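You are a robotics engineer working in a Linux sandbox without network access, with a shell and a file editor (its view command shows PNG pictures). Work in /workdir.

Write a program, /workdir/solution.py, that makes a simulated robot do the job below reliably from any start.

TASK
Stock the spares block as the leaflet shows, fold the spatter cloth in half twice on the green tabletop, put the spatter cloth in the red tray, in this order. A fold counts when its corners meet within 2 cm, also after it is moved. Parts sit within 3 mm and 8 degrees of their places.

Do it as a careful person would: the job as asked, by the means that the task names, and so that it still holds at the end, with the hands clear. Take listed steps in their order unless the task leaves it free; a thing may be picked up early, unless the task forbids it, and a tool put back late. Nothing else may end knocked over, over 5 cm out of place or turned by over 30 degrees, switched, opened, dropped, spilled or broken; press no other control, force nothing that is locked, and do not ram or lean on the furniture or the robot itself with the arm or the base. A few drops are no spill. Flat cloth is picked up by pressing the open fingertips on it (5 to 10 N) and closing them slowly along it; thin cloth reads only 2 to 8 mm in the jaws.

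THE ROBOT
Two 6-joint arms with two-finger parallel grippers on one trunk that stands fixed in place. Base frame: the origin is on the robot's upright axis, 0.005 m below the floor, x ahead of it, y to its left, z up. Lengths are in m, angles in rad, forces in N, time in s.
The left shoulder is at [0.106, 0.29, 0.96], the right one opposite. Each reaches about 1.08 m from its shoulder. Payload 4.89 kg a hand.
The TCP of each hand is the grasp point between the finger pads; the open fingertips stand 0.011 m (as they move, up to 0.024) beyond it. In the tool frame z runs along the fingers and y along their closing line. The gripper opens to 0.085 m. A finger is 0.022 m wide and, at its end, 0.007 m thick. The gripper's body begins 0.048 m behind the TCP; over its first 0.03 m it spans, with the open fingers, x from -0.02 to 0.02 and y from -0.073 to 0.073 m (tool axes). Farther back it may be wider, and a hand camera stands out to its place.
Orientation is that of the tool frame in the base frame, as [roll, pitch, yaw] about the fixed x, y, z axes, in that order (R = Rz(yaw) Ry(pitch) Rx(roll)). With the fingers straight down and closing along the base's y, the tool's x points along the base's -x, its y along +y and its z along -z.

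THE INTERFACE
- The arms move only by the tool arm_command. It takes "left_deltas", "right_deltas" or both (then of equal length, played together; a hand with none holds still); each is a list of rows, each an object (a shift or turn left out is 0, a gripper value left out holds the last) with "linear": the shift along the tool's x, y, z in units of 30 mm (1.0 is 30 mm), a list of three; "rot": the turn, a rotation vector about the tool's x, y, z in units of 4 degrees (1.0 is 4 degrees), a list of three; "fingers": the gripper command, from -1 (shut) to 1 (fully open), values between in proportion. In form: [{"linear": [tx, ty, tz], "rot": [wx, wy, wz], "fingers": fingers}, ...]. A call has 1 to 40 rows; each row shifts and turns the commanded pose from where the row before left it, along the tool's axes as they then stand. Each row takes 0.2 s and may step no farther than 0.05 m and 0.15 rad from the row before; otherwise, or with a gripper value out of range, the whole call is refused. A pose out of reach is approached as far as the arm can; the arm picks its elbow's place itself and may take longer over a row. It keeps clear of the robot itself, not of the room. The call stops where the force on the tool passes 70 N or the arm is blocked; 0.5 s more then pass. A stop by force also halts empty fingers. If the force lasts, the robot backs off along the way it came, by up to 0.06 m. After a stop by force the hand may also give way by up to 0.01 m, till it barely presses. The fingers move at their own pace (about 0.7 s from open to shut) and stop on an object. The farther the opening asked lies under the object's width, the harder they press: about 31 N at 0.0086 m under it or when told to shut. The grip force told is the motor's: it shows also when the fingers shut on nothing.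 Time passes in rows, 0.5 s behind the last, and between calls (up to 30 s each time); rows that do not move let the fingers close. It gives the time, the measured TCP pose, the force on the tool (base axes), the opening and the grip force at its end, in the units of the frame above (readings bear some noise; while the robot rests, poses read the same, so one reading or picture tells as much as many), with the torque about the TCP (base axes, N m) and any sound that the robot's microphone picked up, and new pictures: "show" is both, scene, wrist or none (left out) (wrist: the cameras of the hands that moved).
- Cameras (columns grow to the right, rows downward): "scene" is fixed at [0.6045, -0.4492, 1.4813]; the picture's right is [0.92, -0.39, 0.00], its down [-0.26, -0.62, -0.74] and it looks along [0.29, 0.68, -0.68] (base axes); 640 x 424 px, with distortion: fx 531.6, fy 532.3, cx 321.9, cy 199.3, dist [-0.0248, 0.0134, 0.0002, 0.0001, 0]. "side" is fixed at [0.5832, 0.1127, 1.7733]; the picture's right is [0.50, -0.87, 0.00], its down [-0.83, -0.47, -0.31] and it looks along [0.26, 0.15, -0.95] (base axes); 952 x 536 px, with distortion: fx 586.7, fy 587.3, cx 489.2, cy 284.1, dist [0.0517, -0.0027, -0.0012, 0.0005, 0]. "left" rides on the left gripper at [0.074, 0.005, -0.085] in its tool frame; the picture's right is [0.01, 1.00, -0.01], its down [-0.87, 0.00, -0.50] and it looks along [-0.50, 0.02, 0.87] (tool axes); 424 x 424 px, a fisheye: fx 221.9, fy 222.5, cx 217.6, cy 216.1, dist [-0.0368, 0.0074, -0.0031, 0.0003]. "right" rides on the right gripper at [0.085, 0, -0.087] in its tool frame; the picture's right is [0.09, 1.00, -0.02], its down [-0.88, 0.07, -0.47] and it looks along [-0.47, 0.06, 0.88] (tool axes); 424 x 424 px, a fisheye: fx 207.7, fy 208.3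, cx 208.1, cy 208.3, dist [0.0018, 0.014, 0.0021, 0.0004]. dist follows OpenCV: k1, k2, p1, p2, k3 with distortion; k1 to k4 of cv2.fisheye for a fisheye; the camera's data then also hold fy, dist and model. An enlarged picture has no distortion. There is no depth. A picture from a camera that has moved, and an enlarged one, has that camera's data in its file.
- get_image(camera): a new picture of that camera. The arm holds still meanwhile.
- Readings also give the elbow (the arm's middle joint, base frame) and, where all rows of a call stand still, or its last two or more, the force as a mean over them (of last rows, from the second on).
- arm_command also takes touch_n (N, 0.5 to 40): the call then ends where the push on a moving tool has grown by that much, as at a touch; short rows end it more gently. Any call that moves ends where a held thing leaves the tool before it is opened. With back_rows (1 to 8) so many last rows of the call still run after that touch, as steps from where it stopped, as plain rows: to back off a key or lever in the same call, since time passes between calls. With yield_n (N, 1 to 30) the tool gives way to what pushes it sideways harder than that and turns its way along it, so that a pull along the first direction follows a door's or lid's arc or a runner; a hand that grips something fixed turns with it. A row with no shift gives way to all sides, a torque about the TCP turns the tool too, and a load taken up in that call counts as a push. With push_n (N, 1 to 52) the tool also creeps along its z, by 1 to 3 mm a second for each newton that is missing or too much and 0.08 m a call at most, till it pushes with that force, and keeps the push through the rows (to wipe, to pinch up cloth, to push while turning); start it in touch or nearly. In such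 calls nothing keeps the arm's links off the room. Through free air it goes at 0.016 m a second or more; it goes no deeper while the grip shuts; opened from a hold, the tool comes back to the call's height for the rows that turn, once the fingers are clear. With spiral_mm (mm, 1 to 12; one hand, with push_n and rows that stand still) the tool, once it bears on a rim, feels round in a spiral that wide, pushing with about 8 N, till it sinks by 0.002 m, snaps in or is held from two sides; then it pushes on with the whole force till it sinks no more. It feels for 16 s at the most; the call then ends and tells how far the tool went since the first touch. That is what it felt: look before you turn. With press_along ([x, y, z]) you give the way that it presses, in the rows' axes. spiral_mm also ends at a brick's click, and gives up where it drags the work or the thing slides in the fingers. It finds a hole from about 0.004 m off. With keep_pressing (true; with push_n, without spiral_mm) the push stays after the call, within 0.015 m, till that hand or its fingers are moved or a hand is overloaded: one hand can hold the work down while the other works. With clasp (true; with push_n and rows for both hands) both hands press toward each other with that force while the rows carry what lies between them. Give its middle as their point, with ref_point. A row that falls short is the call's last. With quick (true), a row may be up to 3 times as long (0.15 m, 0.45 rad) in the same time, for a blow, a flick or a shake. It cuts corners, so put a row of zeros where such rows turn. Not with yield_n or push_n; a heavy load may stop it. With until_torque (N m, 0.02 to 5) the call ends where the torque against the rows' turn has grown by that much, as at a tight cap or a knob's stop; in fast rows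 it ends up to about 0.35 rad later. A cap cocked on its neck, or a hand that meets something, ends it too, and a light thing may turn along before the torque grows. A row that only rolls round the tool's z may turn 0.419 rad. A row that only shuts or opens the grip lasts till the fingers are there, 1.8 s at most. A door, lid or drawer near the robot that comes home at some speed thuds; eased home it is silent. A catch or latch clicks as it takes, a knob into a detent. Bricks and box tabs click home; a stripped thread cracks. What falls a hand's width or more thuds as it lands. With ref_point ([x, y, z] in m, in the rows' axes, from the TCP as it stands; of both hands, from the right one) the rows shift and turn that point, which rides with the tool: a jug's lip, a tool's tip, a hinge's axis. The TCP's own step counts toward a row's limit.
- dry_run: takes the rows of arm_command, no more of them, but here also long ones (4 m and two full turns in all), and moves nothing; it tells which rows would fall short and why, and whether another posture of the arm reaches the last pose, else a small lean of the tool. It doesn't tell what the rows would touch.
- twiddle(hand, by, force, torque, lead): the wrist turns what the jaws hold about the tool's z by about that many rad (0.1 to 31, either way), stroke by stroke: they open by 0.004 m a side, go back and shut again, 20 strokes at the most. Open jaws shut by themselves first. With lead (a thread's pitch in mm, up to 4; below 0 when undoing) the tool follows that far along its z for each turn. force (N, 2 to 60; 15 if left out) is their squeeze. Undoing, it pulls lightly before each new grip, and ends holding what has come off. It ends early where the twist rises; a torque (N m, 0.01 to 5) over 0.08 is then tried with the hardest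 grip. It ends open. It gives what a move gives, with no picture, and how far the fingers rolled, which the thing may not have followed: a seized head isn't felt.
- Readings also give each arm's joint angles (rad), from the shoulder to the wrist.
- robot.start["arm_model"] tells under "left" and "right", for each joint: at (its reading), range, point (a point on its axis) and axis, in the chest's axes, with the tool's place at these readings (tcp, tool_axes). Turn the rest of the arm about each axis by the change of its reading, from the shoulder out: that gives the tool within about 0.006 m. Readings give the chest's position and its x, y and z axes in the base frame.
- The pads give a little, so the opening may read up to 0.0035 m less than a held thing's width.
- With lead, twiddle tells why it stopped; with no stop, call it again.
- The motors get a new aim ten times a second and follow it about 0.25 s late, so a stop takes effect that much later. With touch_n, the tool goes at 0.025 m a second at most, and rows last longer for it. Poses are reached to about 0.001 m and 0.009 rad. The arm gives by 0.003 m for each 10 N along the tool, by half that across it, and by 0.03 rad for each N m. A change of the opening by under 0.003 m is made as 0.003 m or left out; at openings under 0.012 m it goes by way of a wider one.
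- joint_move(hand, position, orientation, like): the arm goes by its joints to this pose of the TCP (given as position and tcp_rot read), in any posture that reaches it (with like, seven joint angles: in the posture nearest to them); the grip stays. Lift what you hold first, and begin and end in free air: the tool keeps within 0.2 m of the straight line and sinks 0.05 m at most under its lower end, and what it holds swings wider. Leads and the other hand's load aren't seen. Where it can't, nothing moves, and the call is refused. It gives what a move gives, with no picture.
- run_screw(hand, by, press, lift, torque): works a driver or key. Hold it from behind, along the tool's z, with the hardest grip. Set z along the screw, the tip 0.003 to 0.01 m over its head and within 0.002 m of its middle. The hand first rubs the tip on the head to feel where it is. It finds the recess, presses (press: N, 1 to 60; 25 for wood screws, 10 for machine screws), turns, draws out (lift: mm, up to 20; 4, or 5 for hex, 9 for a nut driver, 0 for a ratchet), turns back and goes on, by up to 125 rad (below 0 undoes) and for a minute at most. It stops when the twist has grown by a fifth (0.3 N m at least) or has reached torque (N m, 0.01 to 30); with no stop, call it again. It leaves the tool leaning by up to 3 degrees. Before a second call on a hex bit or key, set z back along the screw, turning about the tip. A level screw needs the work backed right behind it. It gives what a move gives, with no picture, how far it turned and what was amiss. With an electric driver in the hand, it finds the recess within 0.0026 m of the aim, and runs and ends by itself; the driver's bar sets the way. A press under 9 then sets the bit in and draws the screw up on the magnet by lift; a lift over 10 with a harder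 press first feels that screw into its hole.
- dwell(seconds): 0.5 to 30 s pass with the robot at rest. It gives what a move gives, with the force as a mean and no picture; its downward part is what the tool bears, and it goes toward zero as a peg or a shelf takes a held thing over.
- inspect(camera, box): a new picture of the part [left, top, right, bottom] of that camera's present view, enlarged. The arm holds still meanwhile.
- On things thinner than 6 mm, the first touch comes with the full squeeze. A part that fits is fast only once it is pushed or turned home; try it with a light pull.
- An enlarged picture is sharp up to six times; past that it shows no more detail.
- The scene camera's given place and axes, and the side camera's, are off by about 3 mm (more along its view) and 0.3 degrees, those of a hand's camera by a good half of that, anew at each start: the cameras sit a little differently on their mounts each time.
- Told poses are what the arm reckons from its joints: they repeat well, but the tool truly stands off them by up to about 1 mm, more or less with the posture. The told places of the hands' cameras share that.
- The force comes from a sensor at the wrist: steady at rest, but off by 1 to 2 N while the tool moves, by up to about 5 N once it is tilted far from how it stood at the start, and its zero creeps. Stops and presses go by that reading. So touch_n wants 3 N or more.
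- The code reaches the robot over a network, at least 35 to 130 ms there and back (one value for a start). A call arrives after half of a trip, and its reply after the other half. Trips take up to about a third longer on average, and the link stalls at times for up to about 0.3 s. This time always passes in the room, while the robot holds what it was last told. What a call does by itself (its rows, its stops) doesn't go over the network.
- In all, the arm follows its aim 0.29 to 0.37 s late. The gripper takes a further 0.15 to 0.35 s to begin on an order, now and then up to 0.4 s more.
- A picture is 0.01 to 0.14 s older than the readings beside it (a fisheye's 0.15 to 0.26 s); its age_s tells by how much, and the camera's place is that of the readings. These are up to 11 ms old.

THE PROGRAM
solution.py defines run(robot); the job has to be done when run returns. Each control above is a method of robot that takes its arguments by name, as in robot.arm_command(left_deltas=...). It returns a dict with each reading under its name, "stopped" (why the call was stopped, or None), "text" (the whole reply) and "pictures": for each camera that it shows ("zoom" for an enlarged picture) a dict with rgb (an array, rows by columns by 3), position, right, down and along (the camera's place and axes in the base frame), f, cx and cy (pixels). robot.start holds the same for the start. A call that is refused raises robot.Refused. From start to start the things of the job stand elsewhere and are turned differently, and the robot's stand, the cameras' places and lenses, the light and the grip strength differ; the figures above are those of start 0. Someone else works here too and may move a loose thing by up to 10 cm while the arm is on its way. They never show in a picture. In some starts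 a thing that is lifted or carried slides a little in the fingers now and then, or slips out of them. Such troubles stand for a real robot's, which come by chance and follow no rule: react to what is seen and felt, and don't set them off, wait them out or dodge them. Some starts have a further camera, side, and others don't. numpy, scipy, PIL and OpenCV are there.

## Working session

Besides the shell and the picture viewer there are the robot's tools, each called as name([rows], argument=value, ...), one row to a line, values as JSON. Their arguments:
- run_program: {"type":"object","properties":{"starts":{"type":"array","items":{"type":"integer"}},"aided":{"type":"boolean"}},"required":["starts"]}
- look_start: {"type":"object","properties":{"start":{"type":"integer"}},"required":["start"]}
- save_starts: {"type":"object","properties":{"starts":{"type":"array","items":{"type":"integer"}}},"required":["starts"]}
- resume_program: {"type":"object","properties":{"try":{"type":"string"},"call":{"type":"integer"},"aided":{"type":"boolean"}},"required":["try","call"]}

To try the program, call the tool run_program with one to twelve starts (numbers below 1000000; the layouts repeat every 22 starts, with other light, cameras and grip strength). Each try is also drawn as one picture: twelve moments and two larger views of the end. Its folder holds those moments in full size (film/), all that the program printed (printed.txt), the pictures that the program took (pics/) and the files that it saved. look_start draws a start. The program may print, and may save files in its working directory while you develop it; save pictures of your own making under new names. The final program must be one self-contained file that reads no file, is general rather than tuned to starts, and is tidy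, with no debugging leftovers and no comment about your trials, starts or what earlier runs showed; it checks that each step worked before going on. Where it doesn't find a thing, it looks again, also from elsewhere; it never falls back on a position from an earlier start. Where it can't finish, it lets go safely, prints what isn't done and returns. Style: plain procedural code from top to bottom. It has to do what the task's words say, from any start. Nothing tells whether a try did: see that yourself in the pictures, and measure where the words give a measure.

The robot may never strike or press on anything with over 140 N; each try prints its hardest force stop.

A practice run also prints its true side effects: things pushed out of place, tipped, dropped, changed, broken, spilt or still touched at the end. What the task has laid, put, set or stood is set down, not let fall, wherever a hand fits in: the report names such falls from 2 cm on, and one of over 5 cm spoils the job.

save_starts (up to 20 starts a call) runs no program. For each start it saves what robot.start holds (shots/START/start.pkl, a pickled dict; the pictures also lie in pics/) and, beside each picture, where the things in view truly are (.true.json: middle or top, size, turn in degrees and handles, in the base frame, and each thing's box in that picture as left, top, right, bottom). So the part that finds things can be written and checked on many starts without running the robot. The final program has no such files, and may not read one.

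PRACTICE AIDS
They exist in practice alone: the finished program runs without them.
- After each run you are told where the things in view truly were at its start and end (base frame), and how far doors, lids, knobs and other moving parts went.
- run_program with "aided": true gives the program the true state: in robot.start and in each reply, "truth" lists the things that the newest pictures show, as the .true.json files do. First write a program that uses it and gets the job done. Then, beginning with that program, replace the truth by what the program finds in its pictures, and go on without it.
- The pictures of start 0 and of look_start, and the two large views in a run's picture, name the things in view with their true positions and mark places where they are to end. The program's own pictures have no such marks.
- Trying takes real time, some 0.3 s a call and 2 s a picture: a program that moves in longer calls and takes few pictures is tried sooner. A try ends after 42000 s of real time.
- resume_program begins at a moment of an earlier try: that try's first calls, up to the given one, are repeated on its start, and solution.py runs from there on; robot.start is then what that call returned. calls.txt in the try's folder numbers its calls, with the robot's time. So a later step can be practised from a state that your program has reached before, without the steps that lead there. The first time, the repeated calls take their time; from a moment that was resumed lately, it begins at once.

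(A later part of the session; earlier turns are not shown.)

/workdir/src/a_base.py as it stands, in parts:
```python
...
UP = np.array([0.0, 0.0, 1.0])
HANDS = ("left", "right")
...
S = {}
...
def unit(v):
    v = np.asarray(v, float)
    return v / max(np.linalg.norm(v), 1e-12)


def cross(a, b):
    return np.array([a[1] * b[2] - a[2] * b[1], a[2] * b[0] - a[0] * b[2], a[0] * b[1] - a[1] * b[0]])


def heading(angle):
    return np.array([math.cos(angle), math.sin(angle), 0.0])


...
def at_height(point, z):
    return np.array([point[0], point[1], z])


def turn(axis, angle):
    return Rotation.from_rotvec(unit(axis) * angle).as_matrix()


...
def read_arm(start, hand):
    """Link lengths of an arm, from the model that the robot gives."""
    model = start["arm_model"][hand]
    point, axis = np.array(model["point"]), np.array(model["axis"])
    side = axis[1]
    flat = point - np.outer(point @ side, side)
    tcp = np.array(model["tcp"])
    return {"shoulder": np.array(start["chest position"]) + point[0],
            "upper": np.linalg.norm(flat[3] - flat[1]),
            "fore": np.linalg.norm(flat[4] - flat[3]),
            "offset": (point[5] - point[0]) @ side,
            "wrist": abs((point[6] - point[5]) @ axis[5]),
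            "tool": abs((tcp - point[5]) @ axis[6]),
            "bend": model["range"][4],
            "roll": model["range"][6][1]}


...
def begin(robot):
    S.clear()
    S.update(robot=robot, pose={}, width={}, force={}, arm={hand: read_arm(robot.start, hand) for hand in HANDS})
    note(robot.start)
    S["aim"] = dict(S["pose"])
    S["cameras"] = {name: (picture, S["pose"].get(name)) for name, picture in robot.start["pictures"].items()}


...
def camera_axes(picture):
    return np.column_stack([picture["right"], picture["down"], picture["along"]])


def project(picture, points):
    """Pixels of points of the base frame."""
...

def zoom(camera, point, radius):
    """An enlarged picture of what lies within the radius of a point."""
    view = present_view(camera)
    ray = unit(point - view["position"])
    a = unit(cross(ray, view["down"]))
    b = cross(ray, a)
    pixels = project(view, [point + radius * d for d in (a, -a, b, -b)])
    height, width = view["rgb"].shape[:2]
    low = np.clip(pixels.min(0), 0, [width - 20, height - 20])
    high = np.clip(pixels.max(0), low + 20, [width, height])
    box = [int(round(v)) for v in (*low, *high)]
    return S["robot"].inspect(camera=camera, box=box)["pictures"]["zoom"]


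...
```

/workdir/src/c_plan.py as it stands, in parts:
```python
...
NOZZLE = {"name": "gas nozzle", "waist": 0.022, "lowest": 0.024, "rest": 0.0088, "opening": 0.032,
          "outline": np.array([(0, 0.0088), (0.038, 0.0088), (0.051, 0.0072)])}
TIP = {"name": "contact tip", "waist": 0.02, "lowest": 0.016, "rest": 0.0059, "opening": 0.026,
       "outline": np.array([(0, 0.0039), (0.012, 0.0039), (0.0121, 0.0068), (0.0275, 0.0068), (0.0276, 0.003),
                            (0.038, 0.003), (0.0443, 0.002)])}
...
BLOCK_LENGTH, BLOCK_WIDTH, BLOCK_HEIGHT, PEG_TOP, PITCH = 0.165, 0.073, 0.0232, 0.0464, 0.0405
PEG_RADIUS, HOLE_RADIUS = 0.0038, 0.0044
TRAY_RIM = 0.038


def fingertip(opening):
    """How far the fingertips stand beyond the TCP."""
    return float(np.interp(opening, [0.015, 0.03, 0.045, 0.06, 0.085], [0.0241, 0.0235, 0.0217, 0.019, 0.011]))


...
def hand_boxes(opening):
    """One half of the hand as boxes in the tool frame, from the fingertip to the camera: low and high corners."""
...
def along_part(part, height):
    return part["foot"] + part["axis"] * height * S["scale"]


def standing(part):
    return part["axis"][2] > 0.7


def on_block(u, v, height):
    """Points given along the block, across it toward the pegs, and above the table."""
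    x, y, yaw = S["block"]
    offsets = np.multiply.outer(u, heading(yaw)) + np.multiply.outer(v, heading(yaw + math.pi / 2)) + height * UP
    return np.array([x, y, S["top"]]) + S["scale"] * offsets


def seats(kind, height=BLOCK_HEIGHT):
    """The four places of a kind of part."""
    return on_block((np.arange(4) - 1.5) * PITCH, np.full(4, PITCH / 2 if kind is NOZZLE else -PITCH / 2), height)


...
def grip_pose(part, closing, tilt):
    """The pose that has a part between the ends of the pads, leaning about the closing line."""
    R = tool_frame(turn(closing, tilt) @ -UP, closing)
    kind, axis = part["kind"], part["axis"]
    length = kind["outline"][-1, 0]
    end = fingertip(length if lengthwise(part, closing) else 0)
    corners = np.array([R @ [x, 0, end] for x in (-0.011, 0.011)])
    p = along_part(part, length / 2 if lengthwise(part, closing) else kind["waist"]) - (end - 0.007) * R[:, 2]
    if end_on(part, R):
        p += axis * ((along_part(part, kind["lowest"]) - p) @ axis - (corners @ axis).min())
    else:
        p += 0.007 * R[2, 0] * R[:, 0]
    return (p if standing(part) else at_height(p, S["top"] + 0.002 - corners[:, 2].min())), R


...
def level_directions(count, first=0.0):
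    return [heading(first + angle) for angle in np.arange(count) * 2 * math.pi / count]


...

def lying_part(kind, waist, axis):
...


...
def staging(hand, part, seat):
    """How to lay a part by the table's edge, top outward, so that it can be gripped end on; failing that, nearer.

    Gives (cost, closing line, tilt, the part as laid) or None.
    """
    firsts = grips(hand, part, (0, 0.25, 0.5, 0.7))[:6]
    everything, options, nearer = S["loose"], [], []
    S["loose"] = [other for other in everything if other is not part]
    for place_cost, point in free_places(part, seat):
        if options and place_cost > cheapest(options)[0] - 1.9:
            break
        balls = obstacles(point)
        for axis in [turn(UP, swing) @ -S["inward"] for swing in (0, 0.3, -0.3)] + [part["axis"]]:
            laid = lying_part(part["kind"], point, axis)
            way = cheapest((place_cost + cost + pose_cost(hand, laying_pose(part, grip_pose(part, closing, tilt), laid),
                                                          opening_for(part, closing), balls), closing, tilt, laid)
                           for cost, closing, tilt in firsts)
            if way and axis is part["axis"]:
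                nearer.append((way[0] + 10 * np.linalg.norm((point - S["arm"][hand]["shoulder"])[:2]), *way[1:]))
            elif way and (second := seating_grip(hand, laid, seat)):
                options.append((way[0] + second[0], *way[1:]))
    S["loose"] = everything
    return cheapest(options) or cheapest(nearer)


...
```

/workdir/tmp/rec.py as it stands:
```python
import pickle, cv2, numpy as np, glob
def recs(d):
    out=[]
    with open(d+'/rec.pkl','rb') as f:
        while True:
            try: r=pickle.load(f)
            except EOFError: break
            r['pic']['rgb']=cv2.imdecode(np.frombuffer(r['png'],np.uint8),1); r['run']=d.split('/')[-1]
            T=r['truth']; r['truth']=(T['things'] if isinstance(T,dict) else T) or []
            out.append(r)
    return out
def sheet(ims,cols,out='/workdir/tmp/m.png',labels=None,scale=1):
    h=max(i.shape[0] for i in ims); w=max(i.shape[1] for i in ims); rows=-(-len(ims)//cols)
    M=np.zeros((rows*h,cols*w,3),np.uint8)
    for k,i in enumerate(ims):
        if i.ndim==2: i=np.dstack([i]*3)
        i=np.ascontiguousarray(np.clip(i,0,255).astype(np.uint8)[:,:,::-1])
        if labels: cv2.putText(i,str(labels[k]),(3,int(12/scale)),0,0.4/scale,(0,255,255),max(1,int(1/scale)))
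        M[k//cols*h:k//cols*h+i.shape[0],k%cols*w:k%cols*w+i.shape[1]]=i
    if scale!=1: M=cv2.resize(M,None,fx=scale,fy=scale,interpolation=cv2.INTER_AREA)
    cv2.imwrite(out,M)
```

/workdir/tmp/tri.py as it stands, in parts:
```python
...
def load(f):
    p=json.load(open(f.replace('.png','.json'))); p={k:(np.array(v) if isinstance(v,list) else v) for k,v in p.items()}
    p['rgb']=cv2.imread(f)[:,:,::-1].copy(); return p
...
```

```bash
cd /workdir && python3 - <<'E'
s=open('src/a_base.py').read()
a=s.index('def zoom(')
s=s[:a]+'''def remounted(picture, camera):
    """A picture with its camera's name, the pose of the hand that bears it, and the correction of its mount."""
    shift, twist = S["mount"].get(camera, (np.zeros(3), np.zeros(3)))
    axes = camera_axes(picture)
    right, down, along = (axes @ Rotation.from_rotvec(twist).as_matrix()).T
    return dict(picture, position=picture["position"] + axes @ shift, right=right, down=down, along=along,
                camera=camera, hands={hand: (S["pose"][hand], S["width"][hand]) for hand in HANDS})


def look(camera):
    return remounted(S["robot"].get_image(camera=camera)["pictures"][camera], camera)


def present_view(camera):
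    """The data of a camera as it stands now."""
    if camera not in S["cameras"]:
        S["cameras"][camera] = look(camera)
    picture = S["cameras"][camera]
    if camera not in HANDS:
        return picture
    (p0, R0), (p, R) = picture["hands"][camera][0], S["pose"][camera]
    return dict(picture, position=p + R @ R0.T @ (picture["position"] - p0),
                **{key: R @ R0.T @ picture[key] for key in ("right", "down", "along")})


def zoom(camera, point, radius):
    """An enlarged picture of what lies within the radius of a point."""
    view = present_view(camera)
    ray = unit(point - view["position"])
    a = unit(cross(ray, view["down"]))
    b = cross(ray, a)
    pixels = project(view, [point + radius * d for d in (a, -a, b, -b)])
    height, width = view["rgb"].shape[:2]
    low = np.clip(pixels.min(0), 0, [width - 20, height - 20])
    high = np.clip(pixels.max(0), low + 20, [width, height])
    box = [int(round(v)) for v in (*low, *high)]
    return remounted(S["robot"].inspect(camera=camera, box=box)["pictures"]["zoom"], camera)
'''
s=s.replace('''    S.update(robot=robot, pose={}, width={}, force={}, arm={hand: read_arm(robot.start, hand) for hand in HANDS})''','''    S.update(robot=robot, pose={}, width={}, force={}, mount={}, green={}, loose=[], seated={}, scale=1.0,
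             arm={hand: read_arm(robot.start, hand) for hand in HANDS})''')
s=s.replace('{name: (picture, S["pose"].get(name)) for name','{name: remounted(picture, name) for name')
open('src/a_base.py','w').write(s)
E
cat > src/d_see.py <<'E'


# ---------------------------------------------------------------- reading pictures

def grid(centre, reach, pitch):
    """The points of a level square, rows along x and columns along y."""
    steps = np.arange(-round(reach / pitch), round(reach / pitch) + 1) * pitch
    return np.asarray(centre) + np.dstack([*np.meshgrid(steps, steps, indexing="ij"), np.zeros((len(steps),) * 2)])


def sample(picture, image, points):
    """The values of an image that belongs to a picture, at a two-dimensional array of points."""
    pixels = np.clip(project(picture, points), -5, 5000).astype(np.float32)
    return cv2.remap(image, pixels[..., 0], pixels[..., 1], cv2.INTER_LINEAR)


def cover(mask, picture, points, value):
    """Paint what a convex thing covers in a picture."""
    points = points[(points - picture["position"]) @ picture["along"] > 0.01]
    if len(points) > 2:
        cv2.fillConvexPoly(mask, cv2.convexHull(np.int32(np.clip(project(picture, points), -3e4, 3e4))), value)


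def unhidden(picture):
    """One where a picture is not covered by fingers, else zero."""
    mask = np.ones(picture["rgb"].shape[:2], np.float32)
    for (p, R), width in picture["hands"].values():
        for low, high in list(zip(*hand_boxes(width)))[:7]:
            corners = np.array(np.meshgrid(*zip(low - 0.002, high + 0.002))).reshape(3, -1).T
            for side in (1, -1):
                cover(mask, picture, p + corners * [1, side, 1] @ R.T, 0)
    return mask


def tones(rgb, blur=0.8):
    """Red against green, blue against green and lightness, as logarithms."""
    r, g, b = np.moveaxis(np.log(cv2.GaussianBlur(np.float32(rgb), (0, 0), blur) + 6), -1, 0)
    return np.dstack([r - g, b - g, (r + g + b) / 3])


def top_view(picture, points, blur=0.8):
    """Red, blue and lightness against the green tabletop at the points of a grid, and where they are seen."""
    against = tones(sample(picture, picture["rgb"], points), blur) - S["green"].get(picture["camera"], 0)
    seen = ndimage.binary_erosion(sample(picture, unhidden(picture), points) > 0.99, iterations=2, border_value=1)
    return (*np.moveaxis(against, -1, 0), seen)


def ramp(value, low, high):
    return np.float32(np.clip((value - low) / (high - low), 0, 1))


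def patches(mask, opening=1):
    """The connected parts of a mask without its thin bits, largest first."""
    labels, count = ndimage.label(ndimage.binary_opening(mask, iterations=opening))
    sizes = np.bincount(labels.ravel(), minlength=count + 1)[1:]
    return [labels == index + 1 for index in np.argsort(-sizes)[:6]]


def rectangle(points):
    """The corners of the least rectangle round level points."""
    corners = cv2.boxPoints(cv2.minAreaRect(np.float32(points[:, :2] * 1000))) / 1000
    return np.column_stack([corners, np.full(4, points[0, 2])])


def depth_in(outline, point):
    """How far a point lies inside a level polygon; negative outside."""
    return cv2.pointPolygonTest(np.float32(outline[:, :2]), (float(point[0]), float(point[1])), True)


def edge_map(picture, blur):
    """The structure tensor of the colour gradient, scaled so that any clear edge has a strength near one."""
    image = cv2.GaussianBlur(np.log(np.float32(picture["rgb"]) + 15), (0, 0), blur)
    gx, gy = (cv2.Sobel(image, cv2.CV_32F, *order) / 8 for order in ((1, 0), (0, 1)))
    tensor = np.dstack([(gx * gx).sum(2), (gx * gy).sum(2), (gy * gy).sum(2)])
    strength = np.sqrt(tensor[..., 0] + tensor[..., 2])
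    ceiling = cv2.dilate(strength, np.ones((2 * math.ceil(1.5 * blur) + 1,) * 2)) + 3 * np.median(strength) + 0.03 / blur
    return tensor * (unhidden(picture) / ceiling ** 2)[..., None]


def edge_support(picture, edges, points, tangents):
    """For contour points (candidates by points), how well the picture has an edge along each."""
    xx, xy, yy = np.moveaxis(sample(picture, edges, points), -1, 0)
    tx, ty = np.moveaxis(project(picture, points + 0.0005 * tangents) - project(picture, points), -1, 0)
    length = tx * tx + ty * ty + 1e-9
    crosswise = np.abs(xx * ty * ty - 2 * xy * tx * ty + yy * tx * tx) / length
    return np.sqrt(crosswise) - 0.5 * np.sqrt(np.abs(xx + yy - crosswise))


def fit_contour(picture, contour, pivot, spread):
    """Shift (x, y), turn and scale a contour about a pivot onto a picture's edges: that change and its support."""
    points, tangents, weights = contour
    pixel = 0.001 / np.linalg.norm(np.diff(project(picture, [pivot, pivot + 0.001 * picture["right"]]), axis=0))
    draws = np.random.default_rng(0).standard_normal((14, 260, 4))
    best, shape, maps = np.zeros(4), np.diag(np.square(spread)), {}
    for draw in draws:
        changes = best + np.vstack([draw, np.zeros(4)]) @ np.linalg.cholesky(shape + 1e-14 * np.eye(4)).T
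        blur = float(np.clip(round(math.sqrt(shape[0, 0] + shape[1, 1]) / pixel / 2.5), 1, 5))
        if blur not in maps:
            maps[blur] = edge_map(picture, blur)
        turns = Rotation.from_rotvec(np.outer(changes[:, 2], UP)).as_matrix().transpose(0, 2, 1)
        moved = pivot + (points - pivot) @ turns * (1 + changes[:, 3, None, None])
        moved[..., :2] += changes[:, None, :2]
        support = edge_support(picture, maps[blur], moved, tangents @ turns) @ weights / weights.sum()
        elite = changes[np.argsort(-support)[:12]]
        best, shape = elite[0], 0.7 * np.cov(elite.T) + 0.1 * shape
    return best, support.max()


def circle(centre, axis, radius, count=20):
    """Points of a circle, their tangents and their outward directions."""
    a = unit(cross(axis, UP if abs(axis[2]) < 0.9 else heading(0)))
    angles = np.arange(count) * 2 * math.pi / count
    outward = np.outer(np.cos(angles), a) + np.outer(np.sin(angles), cross(axis, a))
    return centre + radius * S["scale"] * outward, np.cross(axis, outward), outward


def line(a, b, count):
    return np.linspace(a, b, 2 * count + 1)[1::2], np.tile(unit(b - a), (count, 1))


def joined(pieces):
    """One contour (points, tangents, weights) from pieces (points, tangents, weight)."""
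    return (np.vstack([piece[0] for piece in pieces]), np.vstack([piece[1] for piece in pieces]),
            np.concatenate([np.full(len(piece[0]), float(piece[2])) for piece in pieces]))


def part_contour(part, eye):
    """The edges of a part that show from a viewpoint: its flanks, shoulders and ends."""
    outline, axis = part["kind"]["outline"], part["axis"]
    toward = unit(eye - along_part(part, outline[-1, 0] / 2))
    side, facing = unit(cross(axis, toward)) * S["scale"], toward @ axis
    closed = np.vstack([(0, 0), outline, (outline[-1, 0], 0)])
    pieces = []
    for (h0, r0), (h1, r1) in zip(closed, closed[1:]):
        a, b = along_part(part, h0), along_part(part, h1)
        if h1 - h0 > 0.001:
            count = round((h1 - h0) * math.sqrt(1 - facing ** 2) / 0.002)
            pieces += [(*line(a + sign * r0 * side, b + sign * r1 * side, count), 1) for sign in (1, -1)]
        else:
            points, tangents, outward = circle(a, axis, max(r0, r1))
            shown = (outward @ toward > 0.1 * math.sqrt(1 - facing ** 2)) | ((r0 - r1) * facing > 0.003)
            pieces.append((points[shown], tangents[shown], 150 * max(r0, r1)))
    if part["kind"] is NOZZLE and facing > 0.5:
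        pieces.append((*circle(along_part(part, outline[-1, 0]), axis, NOZZLE_MOUTH)[:2], 2))
    return joined(pieces)


def block_contour():
    """The edges of the block: its top face, the empty holes and the bare pegs, or the nozzles on them."""
    corners = block_outline()
    pieces = [(*line(a, b, round(np.linalg.norm(b - a) / 0.006)), 1) for a, b in zip(corners, np.roll(corners, 1, 0))]
    for index, (hole, peg) in enumerate(zip(seats(TIP), seats(NOZZLE, PEG_TOP))):
        if (TIP["name"], index) not in S["seated"]:
            pieces.append((*circle(hole, UP, HOLE_RADIUS, 14)[:2], 2.5))
        if (NOZZLE["name"], index) not in S["seated"]:
            pieces.append((*circle(peg, UP, PEG_RADIUS, 10)[:2], 1))
    return joined(pieces)


def block_outline(height=BLOCK_HEIGHT):
    return on_block(np.array([-1, 1, 1, -1]) * BLOCK_LENGTH / 2, np.array([-1, -1, 1, 1]) * BLOCK_WIDTH / 2, height)


# ---------------------------------------------------------------- finding the block and the parts

def refit_block(picture, spread, pivot=None):
    """The block's place and scale that suit a picture best, near the present ones, and their support."""
    middle = on_block(0.0, 0.0, 0.0)
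    pivot = middle if pivot is None else at_height(pivot, middle[2])
    change, support = fit_contour(picture, block_contour(), pivot, spread)
    middle = pivot + turn(UP, change[2]) @ (middle - pivot)
    return (*(middle[:2] + change[:2]), S["block"][2] + change[2]), S["scale"] * (1 + change[3]), support


def best_matches(image, shapes, band):
    """For each pixel, how well the best of the shapes covers bright pixels with dark ones round it, and which."""
    scores = []
    for shape in shapes:
        rim = ndimage.binary_dilation(shape, iterations=band) & ~ndimage.binary_dilation(shape)
        scores.append(cv2.filter2D(image, -1, np.float32(shape / shape.sum() - rim / rim.sum())))
    return np.max(scores, 0), np.argmax(scores, 0)


def find_block(picture, centre):
    """Search a wide picture for the grey block; gives up to three places (x, y, yaw), each good for either way round."""
    points = grid(at_height(centre, S["top"] + BLOCK_HEIGHT), 0.45, 0.003)
    red, blue, light, seen = top_view(picture, points)
    grey = ramp(np.minimum(red, blue + 0.04), 0.03, 0.1) * ramp(red - blue, 0.3, 0.2) * ramp(light, 0.3, 0.1)
    grey *= seen & (points @ S["inward"] > S["front"] + 0.004)
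    offsets, angles = grid(np.zeros(3), 0.11, 0.003), np.arange(36) * math.pi / 36
    score, which = best_matches(grey, [(abs(offsets @ heading(angle)) < BLOCK_LENGTH * S["scale"] / 2)
                                       & (abs(offsets @ heading(angle + math.pi / 2)) < BLOCK_WIDTH * S["scale"] / 2)
                                       for angle in angles], 5)
    return [(*points[at][:2], angles[which[at]]) for at in peaks(score, 20, 0.3)[:3]]


def peaks(score, apart, least):
    found = np.argwhere((score == ndimage.maximum_filter(score, 2 * apart + 1)) & (score > least))
    return sorted(map(tuple, found), key=lambda at: -score[at])


def refit_part(picture, part, spread=0.002):
    """A part as it suits a picture best near its present place, with its support."""
    pivot = along_part(part, part["kind"]["waist"])
    change, support = fit_contour(picture, part_contour(part, picture["position"]), pivot,
                                  (spread, spread, 0.0 if standing(part) else 0.1, 0.0))
    swing = turn(UP, change[2])
    return dict(part, foot=pivot + [*change[:2], 0] + swing @ (part["foot"] - pivot), axis=swing @ part["axis"],
                support=support)


def standing_candidates(picture, centre, reach, level):
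    """Upright nozzles, by the copper ring round their dark mouths."""
    height = NOZZLE["outline"][-1, 0] * S["scale"]
    points = grid(at_height(centre, level + height), reach, 0.0008)
    red, blue, light, seen = top_view(picture, points, 0.6)

    def round_about(image, radius):
        return np.array([np.roll(image, np.rint(-radius * S["scale"] / 0.0008 * way[:2]).astype(int), (0, 1))
                         for way in level_directions(12)])

    step = np.sort(round_about(light, NOZZLE_MOUTH + 0.0008) - round_about(light, NOZZLE_MOUTH - 0.0016), 0)[1]
    score = step * seen * (np.sort(round_about(red, NOZZLE_MOUTH + 0.0008), 0)[3] > 0.3)
    return [{"kind": NOZZLE, "foot": points[at] - height * UP, "axis": UP} for at in peaks(score, 8, 0.1)[:10]]


def lying_candidates(picture, centre, reach, level, kind):
    """Lying parts of a kind, by their outlines in the colours of copper and brass."""
    points = grid(at_height(centre, level + kind["rest"] * S["scale"]), reach, 0.001)
    red, blue, light, seen = top_view(picture, points)
    rgb = sample(picture, picture["rgb"], points)
    rgb = rgb[tuple(ndimage.distance_transform_edt(~seen, return_distances=False, return_indices=True))]
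    unlike = np.linalg.norm((tones(rgb) - tones(cv2.medianBlur(rgb, 61))) * [1, 1, 0.5], axis=2)
    metal = ramp(unlike, 0.12, 0.3) * np.maximum(ramp(red - blue, 0.2, 0.4), ramp(light, 0.4, 0.6)) * seen
    offsets, ways = grid(np.zeros(3), 0.038, 0.001) / S["scale"], level_directions(32)
    shapes = [abs(offsets @ cross(UP, way)) < np.interp(offsets @ way + kind["waist"], *kind["outline"].T, 0, 0)
              for way in ways]
    score, which = best_matches(np.float32(metal), shapes, 5)
    return [lying_part(kind, points[at], sign * ways[which[at]], level, shift * (kind["outline"][-1, 0] - 2 * kind["waist"]))
            for at in peaks(score, 8, 0.45 if kind is TIP else 0.55)[:8] for sign, shift in ((1, 0), (-1, -1))]


def part_shade(picture, part):
    """The pixels that a part covers."""
    mask = np.zeros(picture["rgb"].shape[:2], np.uint8)
    cover(mask, picture, np.vstack([circle(along_part(part, h), part["axis"], r)[0] for h, r in part["kind"]["outline"]]), 1)
    return mask > 0


def find_parts(picture, centre, reach, level):
    """The parts that stand or lie at a level round a point, each with the support that its edges have."""
    taken = np.zeros(picture["rgb"].shape[:2], bool)
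    for part in S["seated"].values():
        taken |= part_shade(picture, part)
    parts = []
    for candidates in (standing_candidates(picture, centre, reach, level),
                       [part for kind in (TIP, NOZZLE) for part in lying_candidates(picture, centre, reach, level, kind)]):
        fitted = [refit_part(picture, part) for part in candidates if taken[part_shade(picture, part)].mean() < 0.5]
        for part in sorted(fitted, key=lambda part: -part["support"]):
            shade = part_shade(picture, part)
            if part["support"] > LEAST_SUPPORT and shade.any() and taken[shade].mean() < 0.4:
                taken |= shade
                parts.append(part)
    return parts
E
python3 - <<'E'
s=open('/workdir/src/c_plan.py').read()
s=s.replace('''def lying_part(kind, waist, axis):
    centre = at_height(waist, S["top"] + kind["rest"] * S["scale"])
    return {"kind": kind, "foot": centre - axis * kind["waist"] * S["scale"], "axis": axis}''','''def lying_part(kind, waist, axis, level, shift=0.0):
    centre = at_height(waist, level + kind["rest"] * S["scale"])
    return {"kind": kind, "foot": centre + axis * (shift - kind["waist"]) * S["scale"], "axis": axis}''')
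s=s.replace('lying_part(part["kind"], point, axis)','lying_part(part["kind"], point, axis, S["top"])')
s=s.replace('at_height(p, S["top"] + 0.002 - corners[:, 2].min())','at_height(p, level + 0.002 - corners[:, 2].min())').replace('''    length = kind["outline"][-1, 0]
    end = fingertip(length''','''    length, level = kind["outline"][-1, 0], part["foot"][2] - kind["rest"] * S["scale"]
    end = fingertip(length''')
s=s.replace('PEG_RADIUS, HOLE_RADIUS = 0.0038, 0.0044','PEG_RADIUS, HOLE_RADIUS, NOZZLE_MOUTH = 0.0038, 0.0044, 0.0058').replace('TRAY_RIM = 0.038','TRAY_RIM = 0.038\nLEAST_SUPPORT = 0.2')
open('/workdir/src/c_plan.py','w').write(s)
E
cat > tmp/env.py <<'E'
import sys,time,glob
from rec import *
exec(compile(''.join(open('/workdir/src/'+f).read() for f in ('a_base.py','c_plan.py','d_see.py','dev.py')),'prog','exec'))
def old_rec(r,green=None):
    """set S from a record of the aided runs 018/021; gives the picture"""
    keep={k:S.get(k,{}) for k in('mount','green')}; S.clear(); S.update(r['S']); S.update(keep)
    for p in S['loose']+list(S['seated'].values()): p['kind']=NOZZLE if p['kind']['name']=='gas nozzle' else TIP
    return remounted({k:(np.array(v) if isinstance(v,list) else v) for k,v in r['pic'].items()},r['cam'])
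def set_green(r):
    S['green']={}; S['mount']={}; p=old_rec(r); g=grid(on_block(0.,0.,0.),.15,.003); a,b,l,seen=top_view(p,g)
    m=seen&(g@S['inward']>S['front'])&(g@S['leftward']<S['ends'][1]); m&=a<np.percentile(a[m],50)
    S['green'][r['cam']]=np.median(np.dstack([a,b,l])[m],0)
E
cat > tmp/t1.py <<'E'
from env import *
mounts={}
for d in sorted(glob.glob('/workdir/runs/018_*')+glob.glob('/workdir/runs/021_*')):
    R=recs(d); hi=[r for r in R if r['tag'][0]=='high' and r['tags'][0]=='zoom']; set_green(hi[0])
    fish=[r for r in R if r['tag'][0]=='high' and r['cam']==hi[0]['cam']][0]
    p=old_rec(fish); tb=np.array(S['block']); ts=S['scale']; S['scale']=1
    f=find_block(p,on_block(0.,0.,0)); print(d[-8:],len(f),(np.array(f[0])-tb).round(3),end=' ')
    A=[];B=[]
    for r in [r for r in R if r['tag'][0]=='calib']:
        p=old_rec(r); t0=time.time(); b,s,sup=refit_block(p,(.004,.004,.03,.02)); print(round(sup,2),end=' ')
        ray=np.array([*b[:2],S['top']])-p['position']; ax=camera_axes(p)
        A.append(np.c_[np.eye(3),-ray/s,-ax,-np.cross(ax.T,ray).T]/.0003); B.append(p['position']/.0003)
    A+= [np.c_[np.zeros((6,4)),np.diag([1/.002]*3+[1/.003]*3)],np.eye(10)[2:3]/.0005]; B+=[np.zeros(6),[S['top']/.0005]]
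    A=np.vstack(A);B=np.concatenate(B); x=np.linalg.lstsq(A,B)[0]
    print('err',((x[:2]-tb[:2])*1000).round(1),'scale',round(x[3]/ts,3),'mount',(x[4:]*1000).round(1),'res',(np.abs(A@x-B)[:12].max()*.3).round(2),round(time.time()-t0,2))
    mounts[d]=(x[4:7],x[7:])
pickle.dump(mounts,open('mounts.pkl','wb'))
E
cd tmp && python3 t1.py
```

```text
8_start0 1 [0.003 0.    3.124] 0.56 0.56 0.56 0.57 err [0.4 0.7] scale 1.022 mount [-1.9 -2.2 -2.2  0.9 -0.8 -0. ] res 0.69 0.08
_start12 2 [ 0.    -0.003  3.124] 0.58 0.59 0.54 0.54 err [-0.5  0.6] scale 1.021 mount [ 1.2 -1.9 -0.4 -1.8  0.7  0.2] res 0.37 0.1
1_start1 2 [ 0.    -0.003  0.035] 0.56 0.57 0.56 0.56 err [-0.7 -0.1] scale 1.024 mount [-0.4  0.7 -2.6 -0.  -0.2 -0. ] res 0.53 0.1
_start13 1 [ 0.    -0.003  3.107] 0.57 0.59 0.56 0.58 err [-0.7  1. ] scale 1.021 mount [ 1.5 -0.4 -0.5 -0.1 -3.7 -1.8] res 0.64 0.1
_start17 3 [ 0.357 -0.186  3.386] 0.62 0.64 0.56 0.62 err [-0.2 -0.1] scale 1.018 mount [ 1.2 -2.  -3.6 -0.4 -1.5 -1.1] res 0.34 0.1
1_start2 3 [-0.339 -0.447  3.979] 0.56 0.59 0.56 0.57 err [-0.  -0.2] scale 1.016 mount [ 3.   0.5 -1.3  2.7 -0.3 -0.7] res 0.26 0.09
_start21 2 [0.    0.    3.176] 0.52 0.54 0.53 0.5 err [0.5 0.3] scale 1.026 mount [ 0.7 -0.3 -1.1  1.7 -0.4 -0.3] res 0.51 0.11
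1_start3 2 [-0.003  0.     3.107] 0.57 0.57 0.56 0.59 err [-0.4 -0.6] scale 1.022 mount [-0.1  0.6 -3.  -0.9 -0.2 -0.1] res 0.42 0.09
1_start5 3 [-0.351 -0.447  3.7  ] 0.57 0.58 0.57 0.56 err [-0.   0.6] scale 1.02 mount [ 1.2  0.9 -0.9  0.7  0.4  0. ] res 0.63 0.08
1_start7 1 [0.    0.    3.176] 0.55 0.55 0.52 0.54 err [0.7 0.6] scale 1.024 mount [-0.7  0.6 -2.7  0.9  0.3  0.3] res 0.42 0.08
```

```bash
cd /workdir
cd tmp && cat > t2.py <<'E'
from env import *
mounts=pickle.load(open('mounts.pkl','rb'))
def circ(p,c,r,rad=None,rr=.0012):
    E=edge_map(p,1.); best=np.array([0,0,r]); sp=np.array([.0012,.0012,.0005]); rng=np.random.default_rng(0)
    o=circle(np.zeros(3),UP,1/S['scale'],24)
    for i in range(8):
        X=best+np.r_[rng.standard_normal((150,3))*sp,np.zeros((1,3))]; P_=c+o[0]*X[:,2,None,None]*S['scale']; P_[...,:2]+=X[:,None,:2]
        s=edge_support(p,E,P_,o[1]+0*P_).mean(1); best=X[s.argmax()]; sp*=.6
    return c+[*best[:2],0],best[2],s.max()
out=[]
for d in sorted(mounts):
    R=[r for r in recs(d) if r['tag'][0]=='calib']; S['mount']={R[0]['cam']:mounts[d]}; obs=[]; rads=[]; ed=[]
    for r in R:
        p=old_rec(r); ts=S['scale']; tb=S['block']; S['block'],S['scale'],_=refit_block(p,(.003,.003,.02,.02))
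        for k,(c,r0) in enumerate([(c,HOLE_RADIUS) for c in seats(TIP)]+[(c,PEG_RADIUS) for c in seats(NOZZLE,PEG_TOP)]):
            c,rr,s=circ(p,c,r0)
            if s>.5: obs.append((p,k,project(p,c))); rads.append((k//4,rr*S['scale']/ts))
        C=block_outline(); E_=edge_map(p,1.); o=[]
        for a,b in zip(C,np.roll(C,1,0)):
            P_,T=line(a,b,20); nn=unit((a+b)/2-C.mean(0)); ds=np.arange(-.003,.003,.0001)
            s=edge_support(p,E_,P_+ds[:,None,None]*nn,T+0*ds[:,None,None]).mean(1); o.append((np.linalg.norm((a+b)/2-C.mean(0))+ds[s.argmax()])/ts)
        ed.append(o)
    def res(x):
        S['block']=x[:3]; S['scale']=ts; e=[]
        for p,k,px in obs:
            q=dict(p); A=camera_axes(p); q['position']=p['position']+A@x[3:6]; q['right'],q['down'],q['along']=(A@Rotation.from_rotvec(x[6:9]).as_matrix()).T
            e+=list(project(q,on_block((k%4-1.5)*x[9],x[10]*(1 if k>3 else -1),.0232+x[11]*(k>3)))-px)
        return np.r_[e,x[3:6]/.003*.5,x[6:9]/.003*.5]
    f=least_squares(res,np.r_[tb,np.zeros(6),.041,.02,.023],x_scale=.001,loss='soft_l1'); rads=np.array(rads)
    out.append(np.r_[f.x[9:],[np.median(rads[rads[:,0]==i,1]) for i in (0,1)],np.median(ed,0)]*1000); print(d[-7:],len(obs),round(ts,3),out[-1].round(2),f.fun.std().round(2))
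print(np.mean(out,0))
E
python3 t2.py
```

```text
_start0 32 1.0 [41.4  20.68 22.83  4.24  3.62 83.07 36.1  83.01 36.25] 0.34
start12 32 1.03 [41.3  20.67 22.75  4.24  3.66 83.35 36.73 83.   37.02] 0.33
_start1 32 1.042 [41.56 20.71 23.11  4.13  3.7  83.22 36.69 83.42 36.74] 0.36
start13 32 1.048 [41.12 20.51 22.72  4.3   3.6  83.03 36.15 82.96 36.42] 0.34
start17 32 0.958 [41.25 20.62 22.89  4.21  3.59 82.9  36.58 82.7  36.69] 0.34
_start2 32 0.994 [41.35 20.66 23.3   4.25  3.61 82.78 36.27 82.53 36.27] 0.22
start21 32 0.988 [41.75 20.87 22.93  4.2   3.68 83.67 36.64 83.35 36.74] 0.37
_start3 32 0.97 [41.36 20.7  22.88  3.9   3.85 83.23 36.61 83.03 36.97] 0.14
_start5 32 0.982 [41.35 20.69 23.13  4.26  3.61 83.11 36.31 82.7  36.45] 0.31
_start7 32 1.03 [41.61 20.81 23.22  4.05  3.75 83.63 36.68 83.2  36.52] 0.19
[41.4048 20.6901 22.9755  4.1765  3.6666 83.1992 36.475  82.99   36.6058]
```

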